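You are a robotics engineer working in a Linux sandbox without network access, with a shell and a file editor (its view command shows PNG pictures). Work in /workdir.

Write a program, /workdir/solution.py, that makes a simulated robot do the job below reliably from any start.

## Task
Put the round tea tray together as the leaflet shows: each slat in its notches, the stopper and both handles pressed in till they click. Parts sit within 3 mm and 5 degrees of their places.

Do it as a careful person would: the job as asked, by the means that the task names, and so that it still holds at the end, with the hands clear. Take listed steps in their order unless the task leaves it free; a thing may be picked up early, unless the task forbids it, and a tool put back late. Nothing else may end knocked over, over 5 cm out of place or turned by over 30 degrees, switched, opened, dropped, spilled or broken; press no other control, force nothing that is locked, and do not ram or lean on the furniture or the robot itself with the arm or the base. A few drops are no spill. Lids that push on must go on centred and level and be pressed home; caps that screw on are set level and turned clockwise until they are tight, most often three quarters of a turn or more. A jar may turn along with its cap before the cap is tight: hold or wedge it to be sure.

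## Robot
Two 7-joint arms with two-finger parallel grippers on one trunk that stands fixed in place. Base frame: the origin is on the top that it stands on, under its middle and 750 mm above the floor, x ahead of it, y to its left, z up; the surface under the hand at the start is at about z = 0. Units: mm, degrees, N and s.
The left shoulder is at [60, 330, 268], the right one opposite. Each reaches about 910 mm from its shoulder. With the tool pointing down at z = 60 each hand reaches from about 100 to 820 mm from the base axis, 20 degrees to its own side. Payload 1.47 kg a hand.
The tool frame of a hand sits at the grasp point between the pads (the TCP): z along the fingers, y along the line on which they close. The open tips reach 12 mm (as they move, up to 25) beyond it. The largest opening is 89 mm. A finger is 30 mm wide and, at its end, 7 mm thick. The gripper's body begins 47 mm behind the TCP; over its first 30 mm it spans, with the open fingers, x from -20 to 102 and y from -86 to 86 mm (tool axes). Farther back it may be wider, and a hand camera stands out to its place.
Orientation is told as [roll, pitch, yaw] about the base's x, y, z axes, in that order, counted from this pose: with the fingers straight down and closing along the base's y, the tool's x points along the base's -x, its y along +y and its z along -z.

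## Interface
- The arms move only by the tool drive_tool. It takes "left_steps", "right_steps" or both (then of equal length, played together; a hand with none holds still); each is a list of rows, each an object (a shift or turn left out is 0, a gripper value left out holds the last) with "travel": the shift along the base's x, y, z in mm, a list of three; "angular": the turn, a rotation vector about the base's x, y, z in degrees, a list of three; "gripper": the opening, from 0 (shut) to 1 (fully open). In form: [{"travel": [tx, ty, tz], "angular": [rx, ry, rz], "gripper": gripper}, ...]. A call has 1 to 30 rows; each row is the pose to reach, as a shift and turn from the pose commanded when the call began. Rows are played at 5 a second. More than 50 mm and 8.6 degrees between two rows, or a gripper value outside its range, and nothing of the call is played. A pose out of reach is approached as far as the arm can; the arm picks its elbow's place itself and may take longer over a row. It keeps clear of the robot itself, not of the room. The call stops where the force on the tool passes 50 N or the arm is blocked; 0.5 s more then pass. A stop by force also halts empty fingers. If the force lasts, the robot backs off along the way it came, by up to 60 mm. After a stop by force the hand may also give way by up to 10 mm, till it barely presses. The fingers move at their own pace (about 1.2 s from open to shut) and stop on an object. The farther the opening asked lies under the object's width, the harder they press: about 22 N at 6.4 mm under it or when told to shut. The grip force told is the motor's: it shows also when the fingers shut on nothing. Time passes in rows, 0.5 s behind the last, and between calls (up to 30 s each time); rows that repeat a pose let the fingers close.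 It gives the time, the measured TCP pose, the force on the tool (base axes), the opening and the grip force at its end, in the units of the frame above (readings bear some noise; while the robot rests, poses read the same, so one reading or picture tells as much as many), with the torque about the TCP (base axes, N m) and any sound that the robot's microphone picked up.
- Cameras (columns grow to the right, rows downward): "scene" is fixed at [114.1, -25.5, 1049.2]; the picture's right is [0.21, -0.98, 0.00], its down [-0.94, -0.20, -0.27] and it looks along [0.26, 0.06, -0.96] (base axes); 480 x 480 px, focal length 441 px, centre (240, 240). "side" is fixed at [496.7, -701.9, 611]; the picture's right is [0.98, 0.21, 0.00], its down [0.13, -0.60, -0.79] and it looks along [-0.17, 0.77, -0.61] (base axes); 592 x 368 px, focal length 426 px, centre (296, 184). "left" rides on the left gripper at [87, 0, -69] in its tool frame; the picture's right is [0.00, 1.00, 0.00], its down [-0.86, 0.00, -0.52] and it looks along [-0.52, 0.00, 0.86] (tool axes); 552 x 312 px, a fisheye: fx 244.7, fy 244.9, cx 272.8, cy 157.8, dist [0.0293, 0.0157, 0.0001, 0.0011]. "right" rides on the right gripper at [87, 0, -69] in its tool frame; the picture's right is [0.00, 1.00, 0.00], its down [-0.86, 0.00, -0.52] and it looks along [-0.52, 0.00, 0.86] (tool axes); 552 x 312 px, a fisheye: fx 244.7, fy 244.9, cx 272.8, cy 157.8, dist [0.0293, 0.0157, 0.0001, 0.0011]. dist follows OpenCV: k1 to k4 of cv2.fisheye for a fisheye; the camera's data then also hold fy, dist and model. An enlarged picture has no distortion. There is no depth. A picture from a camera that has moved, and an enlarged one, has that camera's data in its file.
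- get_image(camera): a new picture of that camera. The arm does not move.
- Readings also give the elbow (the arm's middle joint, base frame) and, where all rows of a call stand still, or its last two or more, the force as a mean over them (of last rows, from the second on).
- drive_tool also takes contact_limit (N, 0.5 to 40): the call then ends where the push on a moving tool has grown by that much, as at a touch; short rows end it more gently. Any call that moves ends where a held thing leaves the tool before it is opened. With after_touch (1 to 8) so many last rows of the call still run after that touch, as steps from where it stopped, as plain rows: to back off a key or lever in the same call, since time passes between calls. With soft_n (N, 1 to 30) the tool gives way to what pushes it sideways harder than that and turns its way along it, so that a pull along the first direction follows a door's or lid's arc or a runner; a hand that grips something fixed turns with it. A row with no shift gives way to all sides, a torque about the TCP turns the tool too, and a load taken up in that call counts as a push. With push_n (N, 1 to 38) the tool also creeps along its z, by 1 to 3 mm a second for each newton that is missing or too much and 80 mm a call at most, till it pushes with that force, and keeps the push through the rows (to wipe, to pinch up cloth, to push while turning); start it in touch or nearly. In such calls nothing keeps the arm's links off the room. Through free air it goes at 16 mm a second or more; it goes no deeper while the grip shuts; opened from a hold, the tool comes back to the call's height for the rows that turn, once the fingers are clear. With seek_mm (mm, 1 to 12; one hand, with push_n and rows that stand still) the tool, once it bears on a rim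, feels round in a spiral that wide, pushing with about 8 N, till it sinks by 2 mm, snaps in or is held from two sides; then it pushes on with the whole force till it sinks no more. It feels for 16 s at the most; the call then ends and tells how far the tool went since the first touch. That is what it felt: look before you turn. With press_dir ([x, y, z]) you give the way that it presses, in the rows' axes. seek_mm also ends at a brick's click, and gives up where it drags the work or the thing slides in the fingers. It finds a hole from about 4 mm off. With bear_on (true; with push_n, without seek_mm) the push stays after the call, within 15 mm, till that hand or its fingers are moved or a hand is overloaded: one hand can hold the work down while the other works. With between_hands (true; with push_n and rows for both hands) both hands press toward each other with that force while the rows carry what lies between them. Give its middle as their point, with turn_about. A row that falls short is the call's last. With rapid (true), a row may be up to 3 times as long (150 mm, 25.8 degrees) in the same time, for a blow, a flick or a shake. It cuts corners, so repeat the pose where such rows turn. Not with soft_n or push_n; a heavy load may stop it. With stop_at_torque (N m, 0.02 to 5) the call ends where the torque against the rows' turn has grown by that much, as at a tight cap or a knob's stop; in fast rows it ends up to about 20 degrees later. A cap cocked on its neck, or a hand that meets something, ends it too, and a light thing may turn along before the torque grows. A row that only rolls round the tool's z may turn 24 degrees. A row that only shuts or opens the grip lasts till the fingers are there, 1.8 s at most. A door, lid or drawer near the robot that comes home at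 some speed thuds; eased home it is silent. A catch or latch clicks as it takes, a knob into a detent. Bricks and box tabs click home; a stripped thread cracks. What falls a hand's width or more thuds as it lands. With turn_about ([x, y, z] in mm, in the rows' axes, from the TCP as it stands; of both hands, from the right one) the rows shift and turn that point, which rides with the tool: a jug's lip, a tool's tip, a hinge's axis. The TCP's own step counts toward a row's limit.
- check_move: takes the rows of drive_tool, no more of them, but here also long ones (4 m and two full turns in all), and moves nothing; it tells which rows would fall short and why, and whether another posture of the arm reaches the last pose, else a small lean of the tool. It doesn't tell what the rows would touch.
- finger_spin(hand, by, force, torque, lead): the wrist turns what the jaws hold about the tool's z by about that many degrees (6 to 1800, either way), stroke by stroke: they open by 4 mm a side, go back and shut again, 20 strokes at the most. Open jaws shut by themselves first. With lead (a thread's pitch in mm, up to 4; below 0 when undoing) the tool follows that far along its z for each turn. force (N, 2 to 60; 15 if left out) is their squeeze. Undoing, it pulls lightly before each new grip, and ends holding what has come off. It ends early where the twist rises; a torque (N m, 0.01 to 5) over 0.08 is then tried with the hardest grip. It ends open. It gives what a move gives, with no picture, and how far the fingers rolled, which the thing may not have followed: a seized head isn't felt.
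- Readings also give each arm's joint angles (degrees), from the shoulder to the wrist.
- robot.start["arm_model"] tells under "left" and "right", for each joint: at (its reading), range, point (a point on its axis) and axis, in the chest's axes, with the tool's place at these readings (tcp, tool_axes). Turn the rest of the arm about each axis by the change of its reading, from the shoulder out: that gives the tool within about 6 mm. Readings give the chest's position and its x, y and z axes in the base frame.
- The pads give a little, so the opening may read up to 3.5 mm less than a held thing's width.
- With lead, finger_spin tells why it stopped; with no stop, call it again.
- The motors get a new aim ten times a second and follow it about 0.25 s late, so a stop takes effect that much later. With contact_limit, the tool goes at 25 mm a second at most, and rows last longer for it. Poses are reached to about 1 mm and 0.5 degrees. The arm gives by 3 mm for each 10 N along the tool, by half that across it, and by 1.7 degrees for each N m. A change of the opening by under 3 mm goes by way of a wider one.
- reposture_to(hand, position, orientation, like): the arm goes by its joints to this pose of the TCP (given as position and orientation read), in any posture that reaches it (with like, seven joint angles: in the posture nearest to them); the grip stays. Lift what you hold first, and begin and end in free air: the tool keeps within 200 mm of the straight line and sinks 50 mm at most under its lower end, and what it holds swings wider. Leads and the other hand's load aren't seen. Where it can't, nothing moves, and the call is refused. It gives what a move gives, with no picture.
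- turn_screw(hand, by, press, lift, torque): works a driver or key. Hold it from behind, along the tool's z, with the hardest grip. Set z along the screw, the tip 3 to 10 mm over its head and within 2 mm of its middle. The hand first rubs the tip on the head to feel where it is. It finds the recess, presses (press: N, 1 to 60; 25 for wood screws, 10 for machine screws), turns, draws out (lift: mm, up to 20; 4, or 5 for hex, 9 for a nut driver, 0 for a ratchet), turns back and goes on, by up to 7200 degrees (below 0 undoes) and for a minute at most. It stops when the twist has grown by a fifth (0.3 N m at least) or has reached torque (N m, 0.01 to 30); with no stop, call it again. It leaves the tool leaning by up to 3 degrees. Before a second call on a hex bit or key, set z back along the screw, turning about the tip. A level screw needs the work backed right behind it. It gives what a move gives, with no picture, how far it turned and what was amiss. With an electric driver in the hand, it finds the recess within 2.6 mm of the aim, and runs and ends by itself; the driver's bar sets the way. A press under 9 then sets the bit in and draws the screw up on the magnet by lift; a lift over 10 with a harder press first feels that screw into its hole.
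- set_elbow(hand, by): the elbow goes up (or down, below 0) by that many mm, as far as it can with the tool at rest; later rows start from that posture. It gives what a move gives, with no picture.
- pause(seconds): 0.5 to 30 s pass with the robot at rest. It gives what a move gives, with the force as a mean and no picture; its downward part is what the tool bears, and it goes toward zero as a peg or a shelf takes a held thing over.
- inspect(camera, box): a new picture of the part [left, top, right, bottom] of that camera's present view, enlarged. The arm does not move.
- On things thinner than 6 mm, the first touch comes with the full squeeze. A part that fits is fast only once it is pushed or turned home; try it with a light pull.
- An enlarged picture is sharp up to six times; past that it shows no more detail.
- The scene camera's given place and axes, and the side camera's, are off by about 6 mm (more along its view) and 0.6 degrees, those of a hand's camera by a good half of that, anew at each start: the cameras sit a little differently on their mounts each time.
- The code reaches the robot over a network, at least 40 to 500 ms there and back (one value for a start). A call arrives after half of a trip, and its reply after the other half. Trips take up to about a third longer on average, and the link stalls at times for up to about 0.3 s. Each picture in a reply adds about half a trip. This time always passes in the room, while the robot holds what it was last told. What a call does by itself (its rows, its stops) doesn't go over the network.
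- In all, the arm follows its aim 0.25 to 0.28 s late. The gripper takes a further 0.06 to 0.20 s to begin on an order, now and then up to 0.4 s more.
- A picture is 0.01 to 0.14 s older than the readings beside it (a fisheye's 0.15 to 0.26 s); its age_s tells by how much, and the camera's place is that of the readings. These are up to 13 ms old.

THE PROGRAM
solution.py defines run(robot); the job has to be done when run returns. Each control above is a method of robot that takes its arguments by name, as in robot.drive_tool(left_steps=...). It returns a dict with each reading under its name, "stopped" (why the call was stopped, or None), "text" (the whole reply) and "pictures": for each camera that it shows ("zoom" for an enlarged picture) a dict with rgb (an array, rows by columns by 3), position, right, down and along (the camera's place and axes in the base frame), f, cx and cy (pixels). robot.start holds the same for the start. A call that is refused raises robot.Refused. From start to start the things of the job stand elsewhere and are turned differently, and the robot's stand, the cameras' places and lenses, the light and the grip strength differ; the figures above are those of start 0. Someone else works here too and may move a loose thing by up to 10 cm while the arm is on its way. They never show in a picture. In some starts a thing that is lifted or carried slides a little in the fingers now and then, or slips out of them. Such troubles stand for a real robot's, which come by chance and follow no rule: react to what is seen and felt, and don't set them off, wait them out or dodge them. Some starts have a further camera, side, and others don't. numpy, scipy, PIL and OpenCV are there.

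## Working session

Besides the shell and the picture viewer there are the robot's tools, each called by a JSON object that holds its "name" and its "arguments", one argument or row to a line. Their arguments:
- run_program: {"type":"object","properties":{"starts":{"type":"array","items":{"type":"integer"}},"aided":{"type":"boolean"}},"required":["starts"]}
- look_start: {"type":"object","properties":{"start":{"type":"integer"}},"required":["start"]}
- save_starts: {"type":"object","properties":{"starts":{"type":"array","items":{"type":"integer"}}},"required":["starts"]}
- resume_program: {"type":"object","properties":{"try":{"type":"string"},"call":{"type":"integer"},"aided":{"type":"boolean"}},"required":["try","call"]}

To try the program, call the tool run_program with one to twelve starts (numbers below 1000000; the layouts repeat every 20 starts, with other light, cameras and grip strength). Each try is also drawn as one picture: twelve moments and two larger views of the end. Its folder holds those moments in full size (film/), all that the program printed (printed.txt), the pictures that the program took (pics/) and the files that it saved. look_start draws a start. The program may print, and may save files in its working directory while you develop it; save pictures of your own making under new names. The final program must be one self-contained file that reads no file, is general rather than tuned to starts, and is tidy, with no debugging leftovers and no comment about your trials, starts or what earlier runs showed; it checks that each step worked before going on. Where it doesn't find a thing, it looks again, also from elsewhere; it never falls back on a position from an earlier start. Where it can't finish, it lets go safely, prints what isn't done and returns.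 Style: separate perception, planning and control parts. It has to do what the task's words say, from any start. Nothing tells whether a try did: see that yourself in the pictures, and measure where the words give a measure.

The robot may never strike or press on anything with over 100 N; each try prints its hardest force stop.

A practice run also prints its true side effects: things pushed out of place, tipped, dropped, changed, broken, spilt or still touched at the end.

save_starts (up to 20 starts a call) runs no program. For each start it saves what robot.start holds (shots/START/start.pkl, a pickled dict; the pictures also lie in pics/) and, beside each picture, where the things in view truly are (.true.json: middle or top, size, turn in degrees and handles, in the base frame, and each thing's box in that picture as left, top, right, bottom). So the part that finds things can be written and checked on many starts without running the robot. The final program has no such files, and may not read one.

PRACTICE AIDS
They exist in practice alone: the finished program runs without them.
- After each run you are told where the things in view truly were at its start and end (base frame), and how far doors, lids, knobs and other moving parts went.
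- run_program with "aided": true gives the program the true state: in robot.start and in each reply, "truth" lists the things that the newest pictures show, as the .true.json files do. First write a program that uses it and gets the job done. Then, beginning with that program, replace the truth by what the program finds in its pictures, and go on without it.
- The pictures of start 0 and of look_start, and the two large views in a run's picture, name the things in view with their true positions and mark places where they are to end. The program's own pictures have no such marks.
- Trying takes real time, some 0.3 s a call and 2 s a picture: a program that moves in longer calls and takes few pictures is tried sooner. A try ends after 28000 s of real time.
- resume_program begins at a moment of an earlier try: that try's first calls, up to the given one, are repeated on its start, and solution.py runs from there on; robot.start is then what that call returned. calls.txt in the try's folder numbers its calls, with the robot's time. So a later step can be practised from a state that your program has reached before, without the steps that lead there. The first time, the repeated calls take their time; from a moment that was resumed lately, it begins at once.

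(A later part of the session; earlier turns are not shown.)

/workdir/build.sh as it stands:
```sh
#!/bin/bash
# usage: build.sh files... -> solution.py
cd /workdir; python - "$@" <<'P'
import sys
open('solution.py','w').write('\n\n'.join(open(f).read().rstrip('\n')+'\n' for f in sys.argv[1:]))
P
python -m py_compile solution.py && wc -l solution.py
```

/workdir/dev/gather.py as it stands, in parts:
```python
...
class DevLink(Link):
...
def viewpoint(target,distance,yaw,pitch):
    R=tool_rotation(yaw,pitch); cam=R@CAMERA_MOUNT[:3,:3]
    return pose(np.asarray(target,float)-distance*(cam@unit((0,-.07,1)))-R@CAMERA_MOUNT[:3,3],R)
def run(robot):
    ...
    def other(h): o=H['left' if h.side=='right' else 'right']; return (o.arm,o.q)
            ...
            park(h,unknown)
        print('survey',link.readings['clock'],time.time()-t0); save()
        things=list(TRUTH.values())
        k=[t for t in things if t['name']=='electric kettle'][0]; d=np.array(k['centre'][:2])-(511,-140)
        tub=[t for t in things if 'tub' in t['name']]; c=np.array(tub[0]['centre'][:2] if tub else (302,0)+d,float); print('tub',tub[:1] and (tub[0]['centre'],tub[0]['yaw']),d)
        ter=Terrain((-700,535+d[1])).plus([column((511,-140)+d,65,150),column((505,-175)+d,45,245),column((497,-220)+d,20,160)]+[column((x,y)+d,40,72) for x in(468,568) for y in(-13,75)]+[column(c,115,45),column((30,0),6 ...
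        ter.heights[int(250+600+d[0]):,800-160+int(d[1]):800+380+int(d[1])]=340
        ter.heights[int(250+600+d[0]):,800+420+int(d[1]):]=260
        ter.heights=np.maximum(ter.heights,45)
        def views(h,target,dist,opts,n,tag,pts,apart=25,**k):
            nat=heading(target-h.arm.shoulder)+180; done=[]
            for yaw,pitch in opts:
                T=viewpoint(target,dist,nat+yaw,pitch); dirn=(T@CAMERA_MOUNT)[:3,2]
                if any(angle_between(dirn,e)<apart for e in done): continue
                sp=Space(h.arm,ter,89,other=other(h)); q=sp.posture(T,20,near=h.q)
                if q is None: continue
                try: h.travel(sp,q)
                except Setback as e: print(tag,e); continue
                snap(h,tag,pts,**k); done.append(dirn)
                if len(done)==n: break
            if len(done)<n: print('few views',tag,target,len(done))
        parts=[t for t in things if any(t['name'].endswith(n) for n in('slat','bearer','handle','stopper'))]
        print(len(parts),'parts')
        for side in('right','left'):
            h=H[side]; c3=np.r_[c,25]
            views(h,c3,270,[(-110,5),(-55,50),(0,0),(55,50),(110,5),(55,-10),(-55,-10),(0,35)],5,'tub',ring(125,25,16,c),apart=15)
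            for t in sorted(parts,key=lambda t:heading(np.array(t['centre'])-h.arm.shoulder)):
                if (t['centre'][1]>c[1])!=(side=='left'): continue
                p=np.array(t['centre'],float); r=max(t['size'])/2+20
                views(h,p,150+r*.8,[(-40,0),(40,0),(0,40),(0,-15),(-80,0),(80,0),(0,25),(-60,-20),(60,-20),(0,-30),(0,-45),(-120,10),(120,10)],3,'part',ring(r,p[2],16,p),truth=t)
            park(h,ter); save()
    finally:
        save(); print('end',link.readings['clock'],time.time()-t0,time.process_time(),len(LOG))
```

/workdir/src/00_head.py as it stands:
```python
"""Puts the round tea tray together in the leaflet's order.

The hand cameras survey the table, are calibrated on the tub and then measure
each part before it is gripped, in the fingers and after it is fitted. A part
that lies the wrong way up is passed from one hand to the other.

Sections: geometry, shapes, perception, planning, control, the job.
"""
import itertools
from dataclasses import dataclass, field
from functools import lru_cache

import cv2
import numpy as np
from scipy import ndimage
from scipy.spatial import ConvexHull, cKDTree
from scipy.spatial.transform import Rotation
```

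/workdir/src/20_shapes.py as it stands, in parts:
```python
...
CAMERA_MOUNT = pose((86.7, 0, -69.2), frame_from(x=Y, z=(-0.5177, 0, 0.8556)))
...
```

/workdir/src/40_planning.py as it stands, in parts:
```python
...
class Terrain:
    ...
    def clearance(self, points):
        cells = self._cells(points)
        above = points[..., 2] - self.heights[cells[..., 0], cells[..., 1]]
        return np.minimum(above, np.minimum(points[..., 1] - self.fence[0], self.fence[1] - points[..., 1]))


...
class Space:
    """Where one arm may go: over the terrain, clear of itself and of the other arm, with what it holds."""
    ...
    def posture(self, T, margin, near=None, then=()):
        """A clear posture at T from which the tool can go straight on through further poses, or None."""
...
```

View /workdir/pics/m.png

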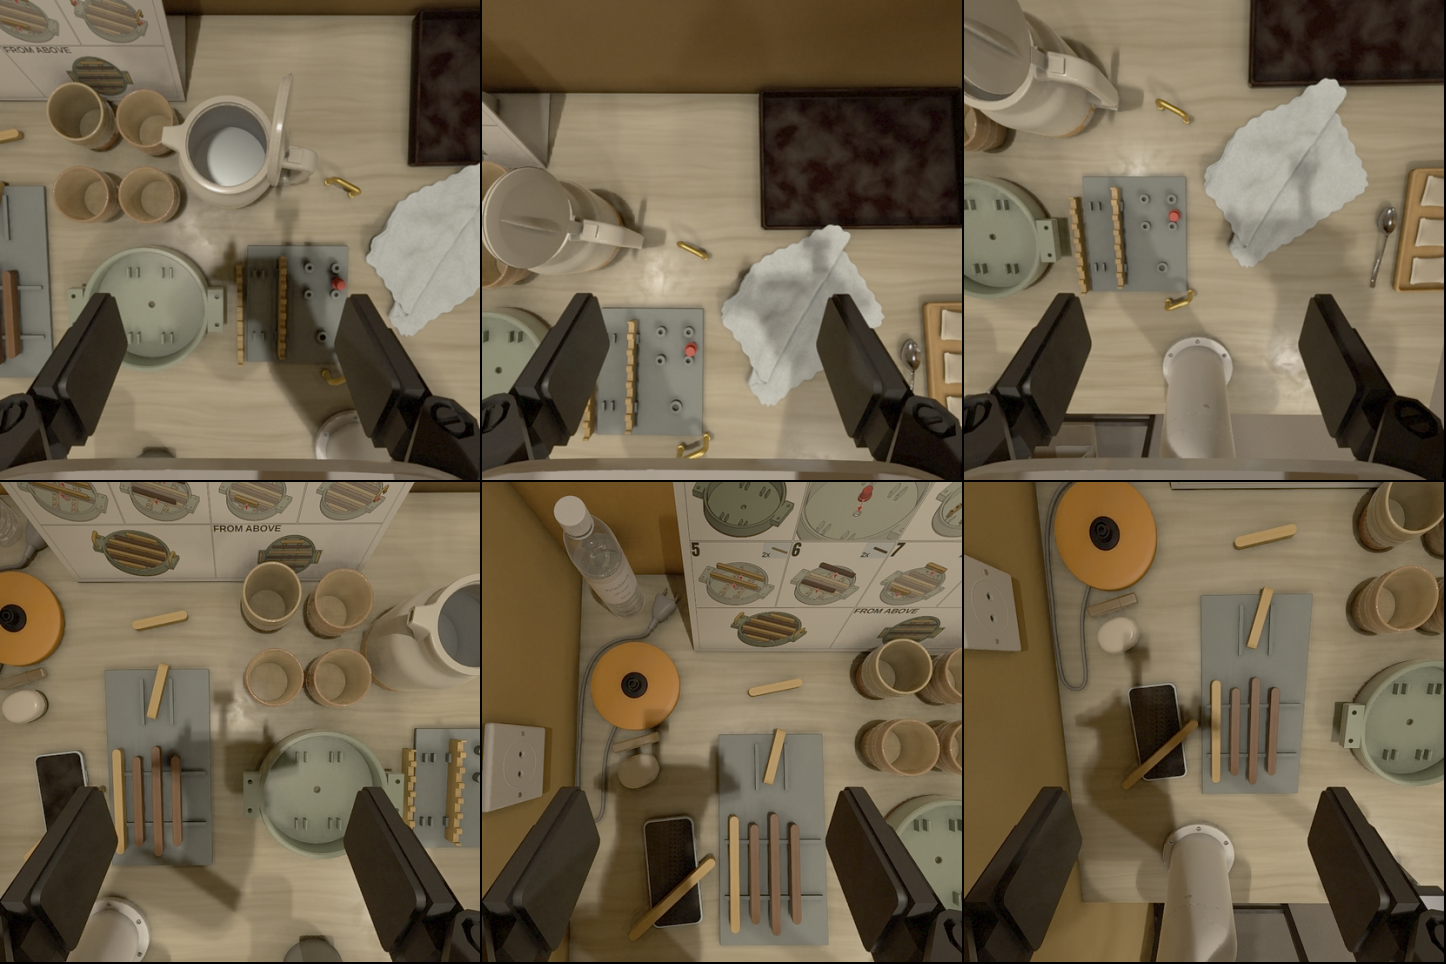

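```bash
cd /workdir; python - <<'E'
p='dev/gather.py'; s=open(p).read()
s=s.replace("""            for yaw,pitch in opts:
                T=viewpoint(target,dist,nat+yaw,pitch); dirn""","""            for yaw,pitch,*far in opts:
                T=viewpoint(target,dist*(far or [1])[0],nat+yaw,pitch); dirn""")
s=s.replace("""                sp=Space(h.arm,ter,89,other=other(h)); q=sp.posture(T,20,near=h.q)
""","""                if tag=='part' and ter.clearance(np.linspace(target,(T@CAMERA_MOUNT)[:3,3],20)[6:]).min()<0: continue
                sp=Space(h.arm,ter,89,other=other(h)); q=sp.posture(T,12,near=h.q)
""")
s=s.replace("[(-40,0),(40,0),(0,40),(0,-15),(-80,0),(80,0),(0,25),(-60,-20),(60,-20),(0,-30),(0,-45),(-120,10),(120,10)]","sorted(itertools.product(range(-140,141,20),(0,20,40,55,-15,-30),(1,1.25,1.5,1.9)),key=lambda o:(o[0]/70)**2+((o[1]-10)/35)**2+(o[2]-1)*6)")
s=s.replace("ter.heights=np.maximum(ter.heights,45)","ter.heights=np.maximum(ter.heights,40)")
open(p,'w').write(s)
E
./build.sh src/00_head.py src/10_geometry.py src/20_shapes.py src/40_planning.py src/50_control.py dev/gather.py
```

```text
729 solution.py
```

{"name": "run_program", "arguments": {
  "starts": [1,2,3,4,5,6,7,8,10,11],
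  "aided": true
}}

```text
start 1: the program ran to its end; ended at 215 s after 148 calls; force stops 0; side effects: none; picture: runs/007_start1/film.png
truly, at the start (base frame, mm): longest dark slat middle [317.0, 230.0, 20.0], turned 0.0 degrees; long pale slat middle [439.0, 324.0, 7.0], turned 1.0 degrees; long pale slat middle [317.0, 288.0, 20.0], turned 0.0 degrees; short dark slat middle [317.0, 201.0, 20.0], turned 0.0 degrees; short dark slat middle [319.0, 164.0, 20.0], turned 7.0 degrees; short pale slat middle [276.0, 383.0, 17.0], turned -15.0 degrees; short pale slat middle [553.0, 203.0, 7.0], turned 70.0 degrees; notched bearer middle [416.0, -227.0, 12.0], turned 90.0 degrees; notched bearer middle [302.0, -206.0, 20.0], turned 0.0 degrees; brass handle middle [342.0, -248.0, 31.0], turned -90.0 degrees; brass handle middle [196.0, -355.0, 22.0], turned -132.0 degrees; red drain stopper middle [167.0, -209.0, 9.0], turned 61.0 degrees; kettle lid middle [506.0, -172.0, 207.0], turned to 80.0 degrees (shut 0.0, open 80.0); kettle lid button middle [502.0, -195.0, 148.0], slid to -0.0 (shut 0.0, open 3.0); electric kettle middle [511.0, -140.0, 74.0], turned -99.0 degrees; slat board middle [362.0, 230.0, 7.0], turned -90.0 degrees
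truly, at the end (base frame, mm): longest dark slat middle [317.0, 230.0, 20.0], turned 0.0 degrees; long pale slat middle [439.0, 324.0, 7.0], turned 1.0 degrees; long pale slat middle [317.0, 288.0, 20.0], turned 0.0 degrees; short dark slat middle [317.0, 201.0, 20.0], turned 0.0 degrees; short dark slat middle [319.0, 164.0, 20.0], turned 7.0 degrees; short pale slat middle [276.0, 383.0, 17.0], turned -15.0 degrees; short pale slat middle [553.0, 203.0, 7.0], turned 70.0 degrees; notched bearer middle [416.0, -227.0, 12.0], turned 90.0 degrees; notched bearer middle [302.0, -206.0, 20.0], turned 0.0 degrees; brass handle middle [342.0, -248.0, 31.0], turned -90.0 degrees; brass handle middle [196.0, -355.0, 22.0], turned -132.0 degrees; red drain stopper middle [167.0, -209.0, 9.0], turned 61.0 degrees; kettle lid middle [506.0, -172.0, 207.0], turned to 80.0 degrees (shut 0.0, open 80.0); kettle lid button middle [502.0, -195.0, 148.0], slid to -0.0 (shut 0.0, open 3.0); mobile phone middle [293.0, 407.0, 5.0], turned -77.0 degrees; bearer board middle [302.0, -232.0, 9.0], turned -90.0 degrees
truly, parts that move: kettle lid turns from 0 (shut) to 80 (open) degrees: 80 at the start, 80 to 80 on the way, 80 at the end; kettle lid button slides from 0 (shut) to 3 (open) mm: -0 at the start, -0 to -0 on the way, -0 at the end; earbud case lid turns from 0 (shut) to 100 (open) degrees: -0 at the start, -0 to -0 on the way, -0 at the end; kettle switch turns from 0 (shut) to 14 (open) degrees: 0 at the start, 0 to 0 on the way, 0 at the end
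survey 43.4 96.20196485519409
tub [] [0. 0.]
12 parts
end 214.8 459.29941511154175 7.971573969 64

start 2: the program ran to its end; ended at 179 s after 148 calls; force stops 0; side effects: none; picture: runs/007_start2/film.png
truly, at the start (base frame, mm): longest dark slat middle [317.0, 230.0, 20.0], turned 0.0 degrees; long pale slat middle [403.0, 174.0, 18.0], turned -172.0 degrees; long pale slat middle [317.0, 288.0, 20.0], turned 0.0 degrees; short dark slat middle [315.0, 396.0, 17.0], turned 146.0 degrees; short dark slat middle [317.0, 259.0, 20.0], turned 0.0 degrees; short pale slat middle [513.0, 323.0, 7.0], turned -4.0 degrees; short pale slat middle [561.0, 205.0, 7.0], turned 116.0 degrees; notched bearer middle [312.0, -163.0, 20.0], turned -6.0 degrees; notched bearer middle [309.0, -199.0, 20.0], turned -6.0 degrees; brass handle middle [209.0, -243.0, 11.0], turned -167.0 degrees; brass handle middle [343.0, -294.0, 14.0], turned -33.0 degrees; red drain stopper middle [257.0, -298.0, 19.0], turned -82.0 degrees; kettle lid middle [506.0, -172.0, 207.0], turned to 80.0 degrees (shut 0.0, open 80.0); earbud case lid middle [432.0, 446.0, 20.0], turned to -0.0 degrees (shut 0.0, open 100.0); earbud case middle [432.0, 446.0, 7.0], turned -66.0 degrees; kettle lid button middle [502.0, -195.0, 148.0], slid to -0.0 (shut 0.0, open 3.0)
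truly, at the end (base frame, mm): longest dark slat middle [317.0, 230.0, 20.0], turned 0.0 degrees; long pale slat middle [403.0, 174.0, 18.0], turned -172.0 degrees; long pale slat middle [317.0, 288.0, 20.0], turned 0.0 degrees; short dark slat middle [315.0, 396.0, 17.0], turned 146.0 degrees; short dark slat middle [317.0, 259.0, 20.0], turned 0.0 degrees; short pale slat middle [513.0, 323.0, 7.0], turned -4.0 degrees; short pale slat middle [561.0, 205.0, 7.0], turned 116.0 degrees; notched bearer middle [312.0, -163.0, 20.0], turned -6.0 degrees; notched bearer middle [309.0, -199.0, 20.0], turned -6.0 degrees; brass handle middle [209.0, -243.0, 11.0], turned -167.0 degrees; brass handle middle [343.0, -294.0, 14.0], turned -33.0 degrees; red drain stopper middle [257.0, -298.0, 19.0], turned -82.0 degrees; kettle lid middle [506.0, -172.0, 207.0], turned to 80.0 degrees (shut 0.0, open 80.0); kettle lid button middle [502.0, -195.0, 148.0], slid to -0.0 (shut 0.0, open 3.0); mobile phone middle [285.0, 400.0, 5.0], turned -102.0 degrees; bearer board middle [306.0, -225.0, 9.0], turned -96.0 degrees
truly, parts that move: kettle lid turns from 0 (shut) to 80 (open) degrees: 80 at the start, 80 to 80 on the way, 80 at the end; earbud case lid turns from 0 (shut) to 100 (open) degrees: -0 at the start, -0 to -0 on the way, -0 at the end; kettle lid button slides from 0 (shut) to 3 (open) mm: -0 at the start, -0 to -0 on the way, -0 at the end; kettle switch turns from 0 (shut) to 14 (open) degrees: 0 at the start, 0 to 0 on the way, 0 at the end
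survey 32.9 89.50331020355225
tub [] [0. 0.]
12 parts
part no clear way for the left hand
end 179.2 407.91048979759216 9.78801343 64

start 3: the program ran to its end; ended at 205 s after 148 calls; force stops 0; side effects: none; picture: runs/007_start3/film.png
truly, at the start (base frame, mm): longest dark slat middle [484.0, 262.0, 7.0], turned 87.0 degrees; long pale slat middle [267.0, 172.0, 20.0], turned 0.0 degrees; long pale slat middle [226.0, 319.0, 13.0], turned 13.0 degrees; short dark slat middle [267.0, 201.0, 20.0], turned 0.0 degrees; short dark slat middle [267.0, 259.0, 20.0], turned 0.0 degrees; short pale slat middle [417.0, 191.0, 18.0], turned -148.0 degrees; short pale slat middle [403.0, 296.0, 15.0], turned 179.0 degrees; notched bearer middle [258.0, -164.0, 20.0], turned 1.0 degrees; notched bearer middle [259.0, -200.0, 20.0], turned 1.0 degrees; brass handle middle [300.0, -241.0, 31.0], turned -89.0 degrees; brass handle middle [318.0, -272.0, 30.0], turned -87.0 degrees; red drain stopper middle [151.0, -248.0, 11.0], turned -159.0 degrees; kettle lid middle [456.0, -172.0, 207.0], turned to 80.0 degrees (shut 0.0, open 80.0); kettle lid button middle [452.0, -195.0, 148.0], slid to -0.0 (shut 0.0, open 3.0); electric kettle middle [461.0, -140.0, 74.0], turned -99.0 degrees; stoneware cup middle [418.0, -13.0, 35.0], turned 111.0 degrees
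truly, at the end (base frame, mm): longest dark slat middle [484.0, 262.0, 7.0], turned 87.0 degrees; long pale slat middle [267.0, 172.0, 20.0], turned 0.0 degrees; long pale slat middle [226.0, 319.0, 13.0], turned 13.0 degrees; short dark slat middle [267.0, 201.0, 20.0], turned 0.0 degrees; short dark slat middle [267.0, 259.0, 20.0], turned 0.0 degrees; short pale slat middle [417.0, 191.0, 18.0], turned -148.0 degrees; short pale slat middle [403.0, 296.0, 15.0], turned 179.0 degrees; notched bearer middle [258.0, -164.0, 20.0], turned 1.0 degrees; notched bearer middle [259.0, -200.0, 20.0], turned 1.0 degrees; brass handle middle [300.0, -241.0, 31.0], turned -89.0 degrees; brass handle middle [318.0, -272.0, 30.0], turned -87.0 degrees; red drain stopper middle [151.0, -248.0, 11.0], turned -159.0 degrees; kettle lid middle [456.0, -172.0, 207.0], turned to 80.0 degrees (shut 0.0, open 80.0); kettle lid button middle [452.0, -195.0, 148.0], slid to -0.0 (shut 0.0, open 3.0); mobile phone middle [263.0, 379.0, 5.0], turned -84.0 degrees; earbud case lid middle [382.0, 446.0, 20.0], turned to -0.0 degrees (shut 0.0, open 100.0)
truly, parts that move: kettle lid turns from 0 (shut) to 80 (open) degrees: 80 at the start, 80 to 80 on the way, 80 at the end; kettle lid button slides from 0 (shut) to 3 (open) mm: -0 at the start, -0 to -0 on the way, -0 at the end; earbud case lid turns from 0 (shut) to 100 (open) degrees: -0 at the start, -0 to -0 on the way, -0 at the end; kettle switch turns from 0 (shut) to 14 (open) degrees: 0 at the start, 0 to 0 on the way, 0 at the end; top desk drawer slides from 0 (shut) to 360 (open) mm: 0 at the start, 0 to 0 on the way, 0 at the end
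survey 42.6 95.79606461524963
tub [] [-50.   0.]
12 parts
end 205.2 456.02733039855957 8.234138578 64

start 4: the program ran to its end; ended at 232 s after 153 calls; force stops 0; side effects: none; picture: runs/007_start4/film.png
truly, at the start (base frame, mm): longest dark slat middle [269.0, 240.0, 20.0], turned -1.0 degrees; long pale slat middle [253.0, 136.0, 7.0], turned -178.0 degrees; long pale slat middle [375.0, 282.0, 19.0], turned 3.0 degrees; short dark slat middle [317.0, 201.0, 20.0], turned 0.0 degrees; short dark slat middle [256.0, 378.0, 17.0], turned 29.0 degrees; short pale slat middle [558.0, 206.0, 7.0], turned -50.0 degrees; short pale slat middle [459.0, 227.0, 15.0], turned -176.0 degrees; notched bearer middle [281.0, -163.0, 20.0], turned 3.0 degrees; notched bearer middle [283.0, -199.0, 20.0], turned 3.0 degrees; brass handle middle [517.0, -307.0, 22.0], turned 130.0 degrees; brass handle middle [205.0, -362.0, 22.0], turned 37.0 degrees; red drain stopper middle [280.0, -304.0, 19.0], turned -80.0 degrees; kettle lid middle [506.0, -172.0, 207.0], turned to 80.0 degrees (shut 0.0, open 80.0); kettle lid button middle [502.0, -195.0, 148.0], slid to -0.0 (shut 0.0, open 3.0); stoneware cup middle [468.0, -13.0, 35.0], turned 111.0 degrees; electric kettle middle [511.0, -140.0, 74.0], turned -99.0 degrees
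truly, at the end (base frame, mm): longest dark slat middle [269.0, 240.0, 20.0], turned -1.0 degrees; long pale slat middle [253.0, 136.0, 7.0], turned -178.0 degrees; long pale slat middle [375.0, 282.0, 19.0], turned 3.0 degrees; short dark slat middle [317.0, 201.0, 20.0], turned 0.0 degrees; short dark slat middle [256.0, 378.0, 17.0], turned 29.0 degrees; short pale slat middle [558.0, 206.0, 7.0], turned -50.0 degrees; short pale slat middle [459.0, 227.0, 15.0], turned -176.0 degrees; notched bearer middle [281.0, -163.0, 20.0], turned 3.0 degrees; notched bearer middle [283.0, -199.0, 20.0], turned 3.0 degrees; brass handle middle [517.0, -307.0, 22.0], turned 130.0 degrees; brass handle middle [205.0, -362.0, 22.0], turned 37.0 degrees; red drain stopper middle [280.0, -304.0, 19.0], turned -80.0 degrees; kettle lid middle [506.0, -172.0, 207.0], turned to 80.0 degrees (shut 0.0, open 80.0); kettle lid button middle [502.0, -195.0, 148.0], slid to -0.0 (shut 0.0, open 3.0); mobile phone middle [291.0, 402.0, 5.0], turned -84.0 degrees; bearer board middle [285.0, -225.0, 9.0], turned -87.0 degrees
truly, parts that move: kettle lid turns from 0 (shut) to 80 (open) degrees: 80 at the start, 80 to 80 on the way, 80 at the end; kettle lid button slides from 0 (shut) to 3 (open) mm: -0 at the start, -0 to -0 on the way, -0 at the end; earbud case lid turns from 0 (shut) to 100 (open) degrees: -0 at the start, -0 to -0 on the way, -0 at the end; kettle switch turns from 0 (shut) to 14 (open) degrees: 0 at the start, 0 to 0 on the way, 0 at the end
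survey 51.1 107.58084917068481
tub [] [0. 0.]
12 parts
end 232.0 472.2359323501587 7.7074898 64

start 5: the program ran to its end; ended at 215 s after 147 calls; force stops 0; side effects: none; picture: runs/007_start5/film.png
truly, at the start (base frame, mm): longest dark slat middle [267.0, 280.0, 20.0], turned 0.0 degrees; long pale slat middle [267.0, 222.0, 20.0], turned 0.0 degrees; long pale slat middle [267.0, 338.0, 20.0], turned 0.0 degrees; short dark slat middle [267.0, 251.0, 20.0], turned 0.0 degrees; short dark slat middle [221.0, 438.0, 17.0], turned -30.0 degrees; short pale slat middle [388.0, 253.0, 20.0], turned -117.0 degrees; short pale slat middle [480.0, 237.0, 12.0], turned 118.0 degrees; notched bearer middle [230.0, -116.0, 20.0], turned 9.0 degrees; notched bearer middle [170.0, -177.0, 20.0], turned -172.0 degrees; brass handle middle [225.0, -260.0, 10.0], turned -39.0 degrees; brass handle middle [181.0, -311.0, 22.0], turned 39.0 degrees; red drain stopper middle [323.0, -281.0, 11.0], turned -53.0 degrees; kettle lid middle [456.0, -122.0, 207.0], turned to 80.0 degrees (shut 0.0, open 80.0); kettle lid button middle [452.0, -145.0, 148.0], slid to -0.0 (shut 0.0, open 3.0); bottle cap middle [650.0, 523.0, 174.0], turned -52.0 degrees; earbud case lid middle [382.0, 496.0, 20.0], turned to -0.0 degrees (shut 0.0, open 100.0)
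truly, at the end (base frame, mm): longest dark slat middle [267.0, 280.0, 20.0], turned 0.0 degrees; long pale slat middle [267.0, 222.0, 20.0], turned 0.0 degrees; long pale slat middle [267.0, 338.0, 20.0], turned 0.0 degrees; short dark slat middle [267.0, 251.0, 20.0], turned 0.0 degrees; short dark slat middle [221.0, 438.0, 17.0], turned -30.0 degrees; short pale slat middle [388.0, 253.0, 20.0], turned -117.0 degrees; short pale slat middle [480.0, 237.0, 12.0], turned 118.0 degrees; notched bearer middle [230.0, -116.0, 20.0], turned 9.0 degrees; notched bearer middle [170.0, -177.0, 20.0], turned -172.0 degrees; brass handle middle [225.0, -260.0, 10.0], turned -39.0 degrees; brass handle middle [181.0, -311.0, 22.0], turned 39.0 degrees; red drain stopper middle [323.0, -281.0, 11.0], turned -53.0 degrees; kettle lid middle [456.0, -122.0, 207.0], turned to 80.0 degrees (shut 0.0, open 80.0); kettle lid button middle [452.0, -145.0, 148.0], slid to -0.0 (shut 0.0, open 3.0); slat board middle [312.0, 280.0, 7.0], turned -90.0 degrees; cleaning cloth middle [345.0, -411.0, 5.0]
truly, parts that move: kettle lid turns from 0 (shut) to 80 (open) degrees: 80 at the start, 80 to 80 on the way, 80 at the end; kettle lid button slides from 0 (shut) to 3 (open) mm: -0 at the start, -0 to -0 on the way, -0 at the end; earbud case lid turns from 0 (shut) to 100 (open) degrees: -0 at the start, -0 to -0 on the way, -0 at the end; kettle switch turns from 0 (shut) to 14 (open) degrees: 0 at the start, 0 to 0 on the way, 0 at the end
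survey 47.8 104.56210994720459
tub [] [-50.  50.]
12 parts
end 214.5 446.2836892604828 6.953691447 64

start 6: the program ran to its end; ended at 203 s after 150 calls; force stops 0; side effects: none; picture: runs/007_start6/film.png
truly, at the start (base frame, mm): longest dark slat middle [338.0, 333.0, 20.0], turned 0.0 degrees; long pale slat middle [288.0, 490.0, 17.0], turned -164.0 degrees; long pale slat middle [338.0, 391.0, 20.0], turned 0.0 degrees; short dark slat middle [248.0, 288.0, 17.0], turned -9.0 degrees; short dark slat middle [338.0, 362.0, 20.0], turned 0.0 degrees; short pale slat middle [457.0, 357.0, 20.0], turned 75.0 degrees; short pale slat middle [561.0, 323.0, 12.0], turned 180.0 degrees; notched bearer middle [300.0, -40.0, 4.0], turned 0.0 degrees; notched bearer middle [207.0, -239.0, 12.0], turned 178.0 degrees; brass handle middle [407.0, -73.0, 22.0], turned 4.0 degrees; brass handle middle [455.0, -187.0, 22.0], turned 48.0 degrees; red drain stopper middle [222.0, -161.0, 19.0], turned -135.0 degrees; kettle lid middle [506.0, -72.0, 207.0], turned to 80.0 degrees (shut 0.0, open 80.0); kettle lid button middle [502.0, -95.0, 148.0], slid to -0.0 (shut 0.0, open 3.0); electric kettle middle [511.0, -40.0, 74.0], turned -99.0 degrees; stoneware cup middle [469.0, 87.0, 35.0], turned 111.0 degrees
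truly, at the end (base frame, mm): longest dark slat middle [338.0, 333.0, 20.0], turned 0.0 degrees; long pale slat middle [288.0, 490.0, 17.0], turned -164.0 degrees; long pale slat middle [338.0, 391.0, 20.0], turned 0.0 degrees; short dark slat middle [248.0, 288.0, 17.0], turned -9.0 degrees; short dark slat middle [338.0, 362.0, 20.0], turned 0.0 degrees; short pale slat middle [457.0, 357.0, 20.0], turned 75.0 degrees; short pale slat middle [561.0, 323.0, 12.0], turned 180.0 degrees; notched bearer middle [300.0, -40.0, 4.0], turned 0.0 degrees; notched bearer middle [207.0, -239.0, 12.0], turned 178.0 degrees; brass handle middle [407.0, -73.0, 22.0], turned 4.0 degrees; brass handle middle [455.0, -187.0, 22.0], turned 48.0 degrees; red drain stopper middle [222.0, -161.0, 19.0], turned -135.0 degrees; slat board middle [383.0, 333.0, 7.0], turned -90.0 degrees; cleaning cloth middle [395.0, -361.0, 5.0]; kettle lid middle [506.0, -72.0, 207.0], turned to 80.0 degrees (shut 0.0, open 80.0); kettle lid button middle [502.0, -95.0, 148.0], slid to -0.0 (shut 0.0, open 3.0)
truly, parts that move: kettle lid turns from 0 (shut) to 80 (open) degrees: 80 at the start, 80 to 80 on the way, 80 at the end; kettle lid button slides from 0 (shut) to 3 (open) mm: -0 at the start, -0 to -0 on the way, -0 at the end; kettle switch turns from 0 (shut) to 14 (open) degrees: 0 at the start, 0 to 0 on the way, 0 at the end; earbud case lid turns from 0 (shut) to 100 (open) degrees: -0 at the start, -0 to -0 on the way, -0 at the end
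survey 37.4 93.33461141586304
tub ([302.0, 100.0, 21.0], -90.0) [  0. 100.]
12 parts
part no clear way for the right hand
end 203.0 431.3048429489136 9.169454199 64

start 7: the program ran to its end; ended at 176 s after 151 calls; force stops 0; side effects: none; picture: runs/007_start7/film.png
truly, at the start (base frame, mm): longest dark slat middle [317.0, 330.0, 20.0], turned 0.0 degrees; long pale slat middle [183.0, 312.0, 7.0], turned -97.0 degrees; long pale slat middle [317.0, 388.0, 20.0], turned 0.0 degrees; short dark slat middle [210.0, 448.0, 7.0], turned -2.0 degrees; short dark slat middle [317.0, 359.0, 20.0], turned 0.0 degrees; short pale slat middle [494.0, 362.0, 19.0], turned -157.0 degrees; short pale slat middle [519.0, 300.0, 15.0], turned -172.0 degrees; notched bearer middle [250.0, -41.0, 12.0], turned -1.0 degrees; notched bearer middle [317.0, -118.0, 20.0], turned 4.0 degrees; brass handle middle [222.0, -205.0, 9.0], turned -148.0 degrees; brass handle middle [391.0, -194.0, 30.0], turned 97.0 degrees; red drain stopper middle [305.0, -194.0, 19.0], turned -53.0 degrees; kettle lid middle [506.0, -72.0, 207.0], turned to 80.0 degrees (shut 0.0, open 80.0); kettle lid button middle [502.0, -95.0, 148.0], slid to -0.0 (shut 0.0, open 3.0); earbud case lid middle [432.0, 546.0, 20.0], turned to -0.0 degrees (shut 0.0, open 100.0); earbud case middle [432.0, 546.0, 7.0], turned -66.0 degrees
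truly, at the end (base frame, mm): longest dark slat middle [317.0, 330.0, 20.0], turned 0.0 degrees; long pale slat middle [183.0, 312.0, 7.0], turned -97.0 degrees; long pale slat middle [317.0, 388.0, 20.0], turned 0.0 degrees; short dark slat middle [210.0, 448.0, 7.0], turned -2.0 degrees; short dark slat middle [317.0, 359.0, 20.0], turned 0.0 degrees; short pale slat middle [494.0, 362.0, 19.0], turned -157.0 degrees; short pale slat middle [519.0, 300.0, 15.0], turned -172.0 degrees; notched bearer middle [250.0, -41.0, 12.0], turned -1.0 degrees; notched bearer middle [317.0, -118.0, 20.0], turned 4.0 degrees; brass handle middle [222.0, -205.0, 9.0], turned -148.0 degrees; brass handle middle [391.0, -194.0, 30.0], turned 97.0 degrees; red drain stopper middle [305.0, -194.0, 19.0], turned -53.0 degrees; slat board middle [362.0, 330.0, 7.0], turned -90.0 degrees; cleaning cloth middle [395.0, -361.0, 5.0]; kettle lid middle [506.0, -72.0, 207.0], turned to 80.0 degrees (shut 0.0, open 80.0); kettle lid button middle [502.0, -95.0, 148.0], slid to -0.0 (shut 0.0, open 3.0)
truly, parts that move: kettle lid turns from 0 (shut) to 80 (open) degrees: 80 at the start, 80 to 80 on the way, 80 at the end; kettle lid button slides from 0 (shut) to 3 (open) mm: -0 at the start, -0 to -0 on the way, -0 at the end; earbud case lid turns from 0 (shut) to 100 (open) degrees: -0 at the start, -0 to -0 on the way, -0 at the end; kettle switch turns from 0 (shut) to 14 (open) degrees: 0 at the start, 0 to 0 on the way, 0 at the end
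survey 34.2 82.13153028488159
tub ([302.0, 100.0, 21.0], -90.0) [  0. 100.]
12 parts
end 176.0 398.2330687046051 7.822653075 64

start 8: the program ran to its end; ended at 219 s after 151 calls; force stops 0; side effects: none; picture: runs/007_start8/film.png
truly, at the start (base frame, mm): longest dark slat middle [317.0, 230.0, 20.0], turned 0.0 degrees; long pale slat middle [317.0, 172.0, 20.0], turned 0.0 degrees; long pale slat middle [317.0, 288.0, 20.0], turned 0.0 degrees; short dark slat middle [317.0, 201.0, 20.0], turned 0.0 degrees; short dark slat middle [317.0, 259.0, 20.0], turned 0.0 degrees; short pale slat middle [466.0, 326.0, 7.0], turned 176.0 degrees; short pale slat middle [290.0, 412.0, 17.0], turned 83.0 degrees; notched bearer middle [311.0, -165.0, 20.0], turned 0.0 degrees; notched bearer middle [312.0, -201.0, 20.0], turned 0.0 degrees; brass handle middle [223.0, -242.0, 11.0], turned 36.0 degrees; brass handle middle [501.0, -306.0, 22.0], turned -98.0 degrees; red drain stopper middle [389.0, -341.0, 11.0], turned 6.0 degrees; kettle lid middle [506.0, -172.0, 207.0], turned to 80.0 degrees (shut 0.0, open 80.0); earbud case lid middle [432.0, 446.0, 20.0], turned to -0.0 degrees (shut 0.0, open 100.0); stoneware cup middle [468.0, -13.0, 35.0], turned 111.0 degrees; stoneware cup middle [469.0, 75.0, 35.0], turned 44.0 degrees
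truly, at the end (base frame, mm): longest dark slat middle [317.0, 230.0, 20.0], turned 0.0 degrees; long pale slat middle [317.0, 172.0, 20.0], turned 0.0 degrees; long pale slat middle [317.0, 288.0, 20.0], turned 0.0 degrees; short dark slat middle [317.0, 201.0, 20.0], turned 0.0 degrees; short dark slat middle [317.0, 259.0, 20.0], turned 0.0 degrees; short pale slat middle [466.0, 326.0, 7.0], turned 176.0 degrees; short pale slat middle [290.0, 412.0, 17.0], turned 83.0 degrees; notched bearer middle [311.0, -165.0, 20.0], turned 0.0 degrees; notched bearer middle [312.0, -201.0, 20.0], turned 0.0 degrees; brass handle middle [223.0, -242.0, 11.0], turned 36.0 degrees; brass handle middle [501.0, -306.0, 22.0], turned -98.0 degrees; red drain stopper middle [389.0, -341.0, 11.0], turned 6.0 degrees; kettle lid middle [506.0, -172.0, 207.0], turned to 80.0 degrees (shut 0.0, open 80.0); kettle lid button middle [502.0, -195.0, 148.0], slid to -0.0 (shut 0.0, open 3.0); mobile phone middle [295.0, 417.0, 5.0], turned -108.0 degrees; bearer board middle [312.0, -227.0, 9.0], turned -90.0 degrees
truly, parts that move: kettle lid turns from 0 (shut) to 80 (open) degrees: 80 at the start, 80 to 80 on the way, 80 at the end; earbud case lid turns from 0 (shut) to 100 (open) degrees: -0 at the start, -0 to -0 on the way, -0 at the end; kettle lid button slides from 0 (shut) to 3 (open) mm: -0 at the start, -0 to -0 on the way, -0 at the end; kettle switch turns from 0 (shut) to 14 (open) degrees: 0 at the start, 0 to 0 on the way, 0 at the end
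survey 46.1 105.18284797668457
tub ([302.0, 0.0, 21.0], -90.0) [0. 0.]
12 parts
part reposture_to was refused: it found no way there; nothing moved
end 218.7 441.6331193447113 7.153325267 64

start 10: the program ran to its end; ended at 194 s after 155 calls; force stops 0; side effects: none; picture: runs/007_start10/film.png
truly, at the start (base frame, mm): longest dark slat middle [296.0, 226.0, 20.0], turned 0.0 degrees; long pale slat middle [296.0, 168.0, 20.0], turned 0.0 degrees; long pale slat middle [296.0, 284.0, 20.0], turned 0.0 degrees; short dark slat middle [296.0, 197.0, 20.0], turned 0.0 degrees; short dark slat middle [327.0, 380.0, 17.0], turned 0.0 degrees; short pale slat middle [469.0, 317.0, 13.0], turned -143.0 degrees; short pale slat middle [546.0, 228.0, 7.0], turned 73.0 degrees; notched bearer middle [304.0, -165.0, 20.0], turned 4.0 degrees; notched bearer middle [306.0, -201.0, 20.0], turned 4.0 degrees; brass handle middle [320.0, -258.0, 30.0], turned 79.0 degrees; brass handle middle [518.0, -293.0, 22.0], turned 113.0 degrees; red drain stopper middle [197.0, -306.0, 11.0], turned -95.0 degrees; kettle lid middle [506.0, -172.0, 207.0], turned to 80.0 degrees (shut 0.0, open 80.0); kettle lid button middle [502.0, -195.0, 148.0], slid to -0.0 (shut 0.0, open 3.0); electric kettle middle [511.0, -140.0, 74.0], turned -99.0 degrees; stoneware cup middle [468.0, -13.0, 35.0], turned 111.0 degrees
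truly, at the end (base frame, mm): longest dark slat middle [296.0, 226.0, 20.0], turned 0.0 degrees; long pale slat middle [296.0, 168.0, 20.0], turned 0.0 degrees; long pale slat middle [296.0, 284.0, 20.0], turned 0.0 degrees; short dark slat middle [296.0, 197.0, 20.0], turned 0.0 degrees; short dark slat middle [327.0, 380.0, 17.0], turned 0.0 degrees; short pale slat middle [469.0, 317.0, 13.0], turned -143.0 degrees; short pale slat middle [546.0, 228.0, 7.0], turned 73.0 degrees; notched bearer middle [304.0, -165.0, 20.0], turned 4.0 degrees; notched bearer middle [306.0, -201.0, 20.0], turned 4.0 degrees; brass handle middle [320.0, -258.0, 30.0], turned 79.0 degrees; brass handle middle [518.0, -293.0, 22.0], turned 113.0 degrees; red drain stopper middle [197.0, -306.0, 11.0], turned -95.0 degrees; kettle lid middle [506.0, -172.0, 207.0], turned to 80.0 degrees (shut 0.0, open 80.0); kettle lid button middle [502.0, -195.0, 148.0], slid to -0.0 (shut 0.0, open 3.0); mobile phone middle [305.0, 399.0, 5.0], turned -106.0 degrees; bearer board middle [308.0, -227.0, 9.0], turned -86.0 degrees
truly, parts that move: kettle lid turns from 0 (shut) to 80 (open) degrees: 80 at the start, 80 to 80 on the way, 80 at the end; kettle lid button slides from 0 (shut) to 3 (open) mm: -0 at the start, -0 to -0 on the way, -0 at the end; earbud case lid turns from 0 (shut) to 100 (open) degrees: -0 at the start, -0 to -0 on the way, -0 at the end; kettle switch turns from 0 (shut) to 14 (open) degrees: 0 at the start, 0 to 0 on the way, 0 at the end
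survey 38.4 102.01952791213989
tub [] [0. 0.]
12 parts
part reposture_to was refused: it found no way there; nothing moved
end 194.0 418.60023379325867 8.722085556 64

start 11: the program ran to its end; ended at 190 s after 151 calls; force stops 0; side effects: none; picture: runs/007_start11/film.png
truly, at the start (base frame, mm): longest dark slat middle [304.0, 240.0, 20.0], turned -2.0 degrees; long pale slat middle [302.0, 182.0, 20.0], turned -2.0 degrees; long pale slat middle [232.0, 360.0, 17.0], turned 51.0 degrees; short dark slat middle [422.0, 321.0, 13.0], turned 167.0 degrees; short dark slat middle [323.0, 341.0, 17.0], turned -84.0 degrees; short pale slat middle [434.0, 235.0, 20.0], turned -92.0 degrees; short pale slat middle [497.0, 205.0, 15.0], turned -157.0 degrees; notched bearer middle [283.0, -167.0, 20.0], turned -4.0 degrees; notched bearer middle [281.0, -203.0, 20.0], turned -4.0 degrees; brass handle middle [220.0, -391.0, 22.0], turned 80.0 degrees; brass handle middle [450.0, -260.0, 22.0], turned 81.0 degrees; red drain stopper middle [334.0, -342.0, 9.0], turned 1.0 degrees; kettle lid middle [506.0, -172.0, 207.0], turned to 80.0 degrees (shut 0.0, open 80.0); kettle lid button middle [502.0, -195.0, 148.0], slid to -0.0 (shut 0.0, open 3.0); electric kettle middle [511.0, -140.0, 74.0], turned -99.0 degrees; stoneware cup middle [468.0, -13.0, 35.0], turned 111.0 degrees
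truly, at the end (base frame, mm): longest dark slat middle [304.0, 240.0, 20.0], turned -2.0 degrees; long pale slat middle [302.0, 182.0, 20.0], turned -2.0 degrees; long pale slat middle [232.0, 360.0, 17.0], turned 51.0 degrees; short dark slat middle [422.0, 321.0, 13.0], turned 167.0 degrees; short dark slat middle [323.0, 341.0, 17.0], turned -84.0 degrees; short pale slat middle [434.0, 235.0, 20.0], turned -92.0 degrees; short pale slat middle [497.0, 205.0, 15.0], turned -157.0 degrees; notched bearer middle [283.0, -167.0, 20.0], turned -4.0 degrees; notched bearer middle [281.0, -203.0, 20.0], turned -4.0 degrees; brass handle middle [220.0, -391.0, 22.0], turned 80.0 degrees; brass handle middle [450.0, -260.0, 22.0], turned 81.0 degrees; red drain stopper middle [334.0, -342.0, 9.0], turned 1.0 degrees; kettle lid middle [506.0, -172.0, 207.0], turned to 80.0 degrees (shut 0.0, open 80.0); kettle lid button middle [502.0, -195.0, 148.0], slid to -0.0 (shut 0.0, open 3.0); mobile phone middle [305.0, 389.0, 5.0], turned -86.0 degrees; slat board middle [349.0, 238.0, 7.0], turned -92.0 degrees
truly, parts that move: kettle lid turns from 0 (shut) to 80 (open) degrees: 80 at the start, 80 to 80 on the way, 80 at the end; kettle lid button slides from 0 (shut) to 3 (open) mm: -0 at the start, -0 to -0 on the way, -0 at the end; earbud case lid turns from 0 (shut) to 100 (open) degrees: -0 at the start, -0 to -0 on the way, -0 at the end; kettle switch turns from 0 (shut) to 14 (open) degrees: 0 at the start, 0 to 0 on the way, 0 at the end
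survey 39.9 104.02897882461548
tub [] [0. 0.]
12 parts
end 190.4 414.3595142364502 7.576446408 64
```

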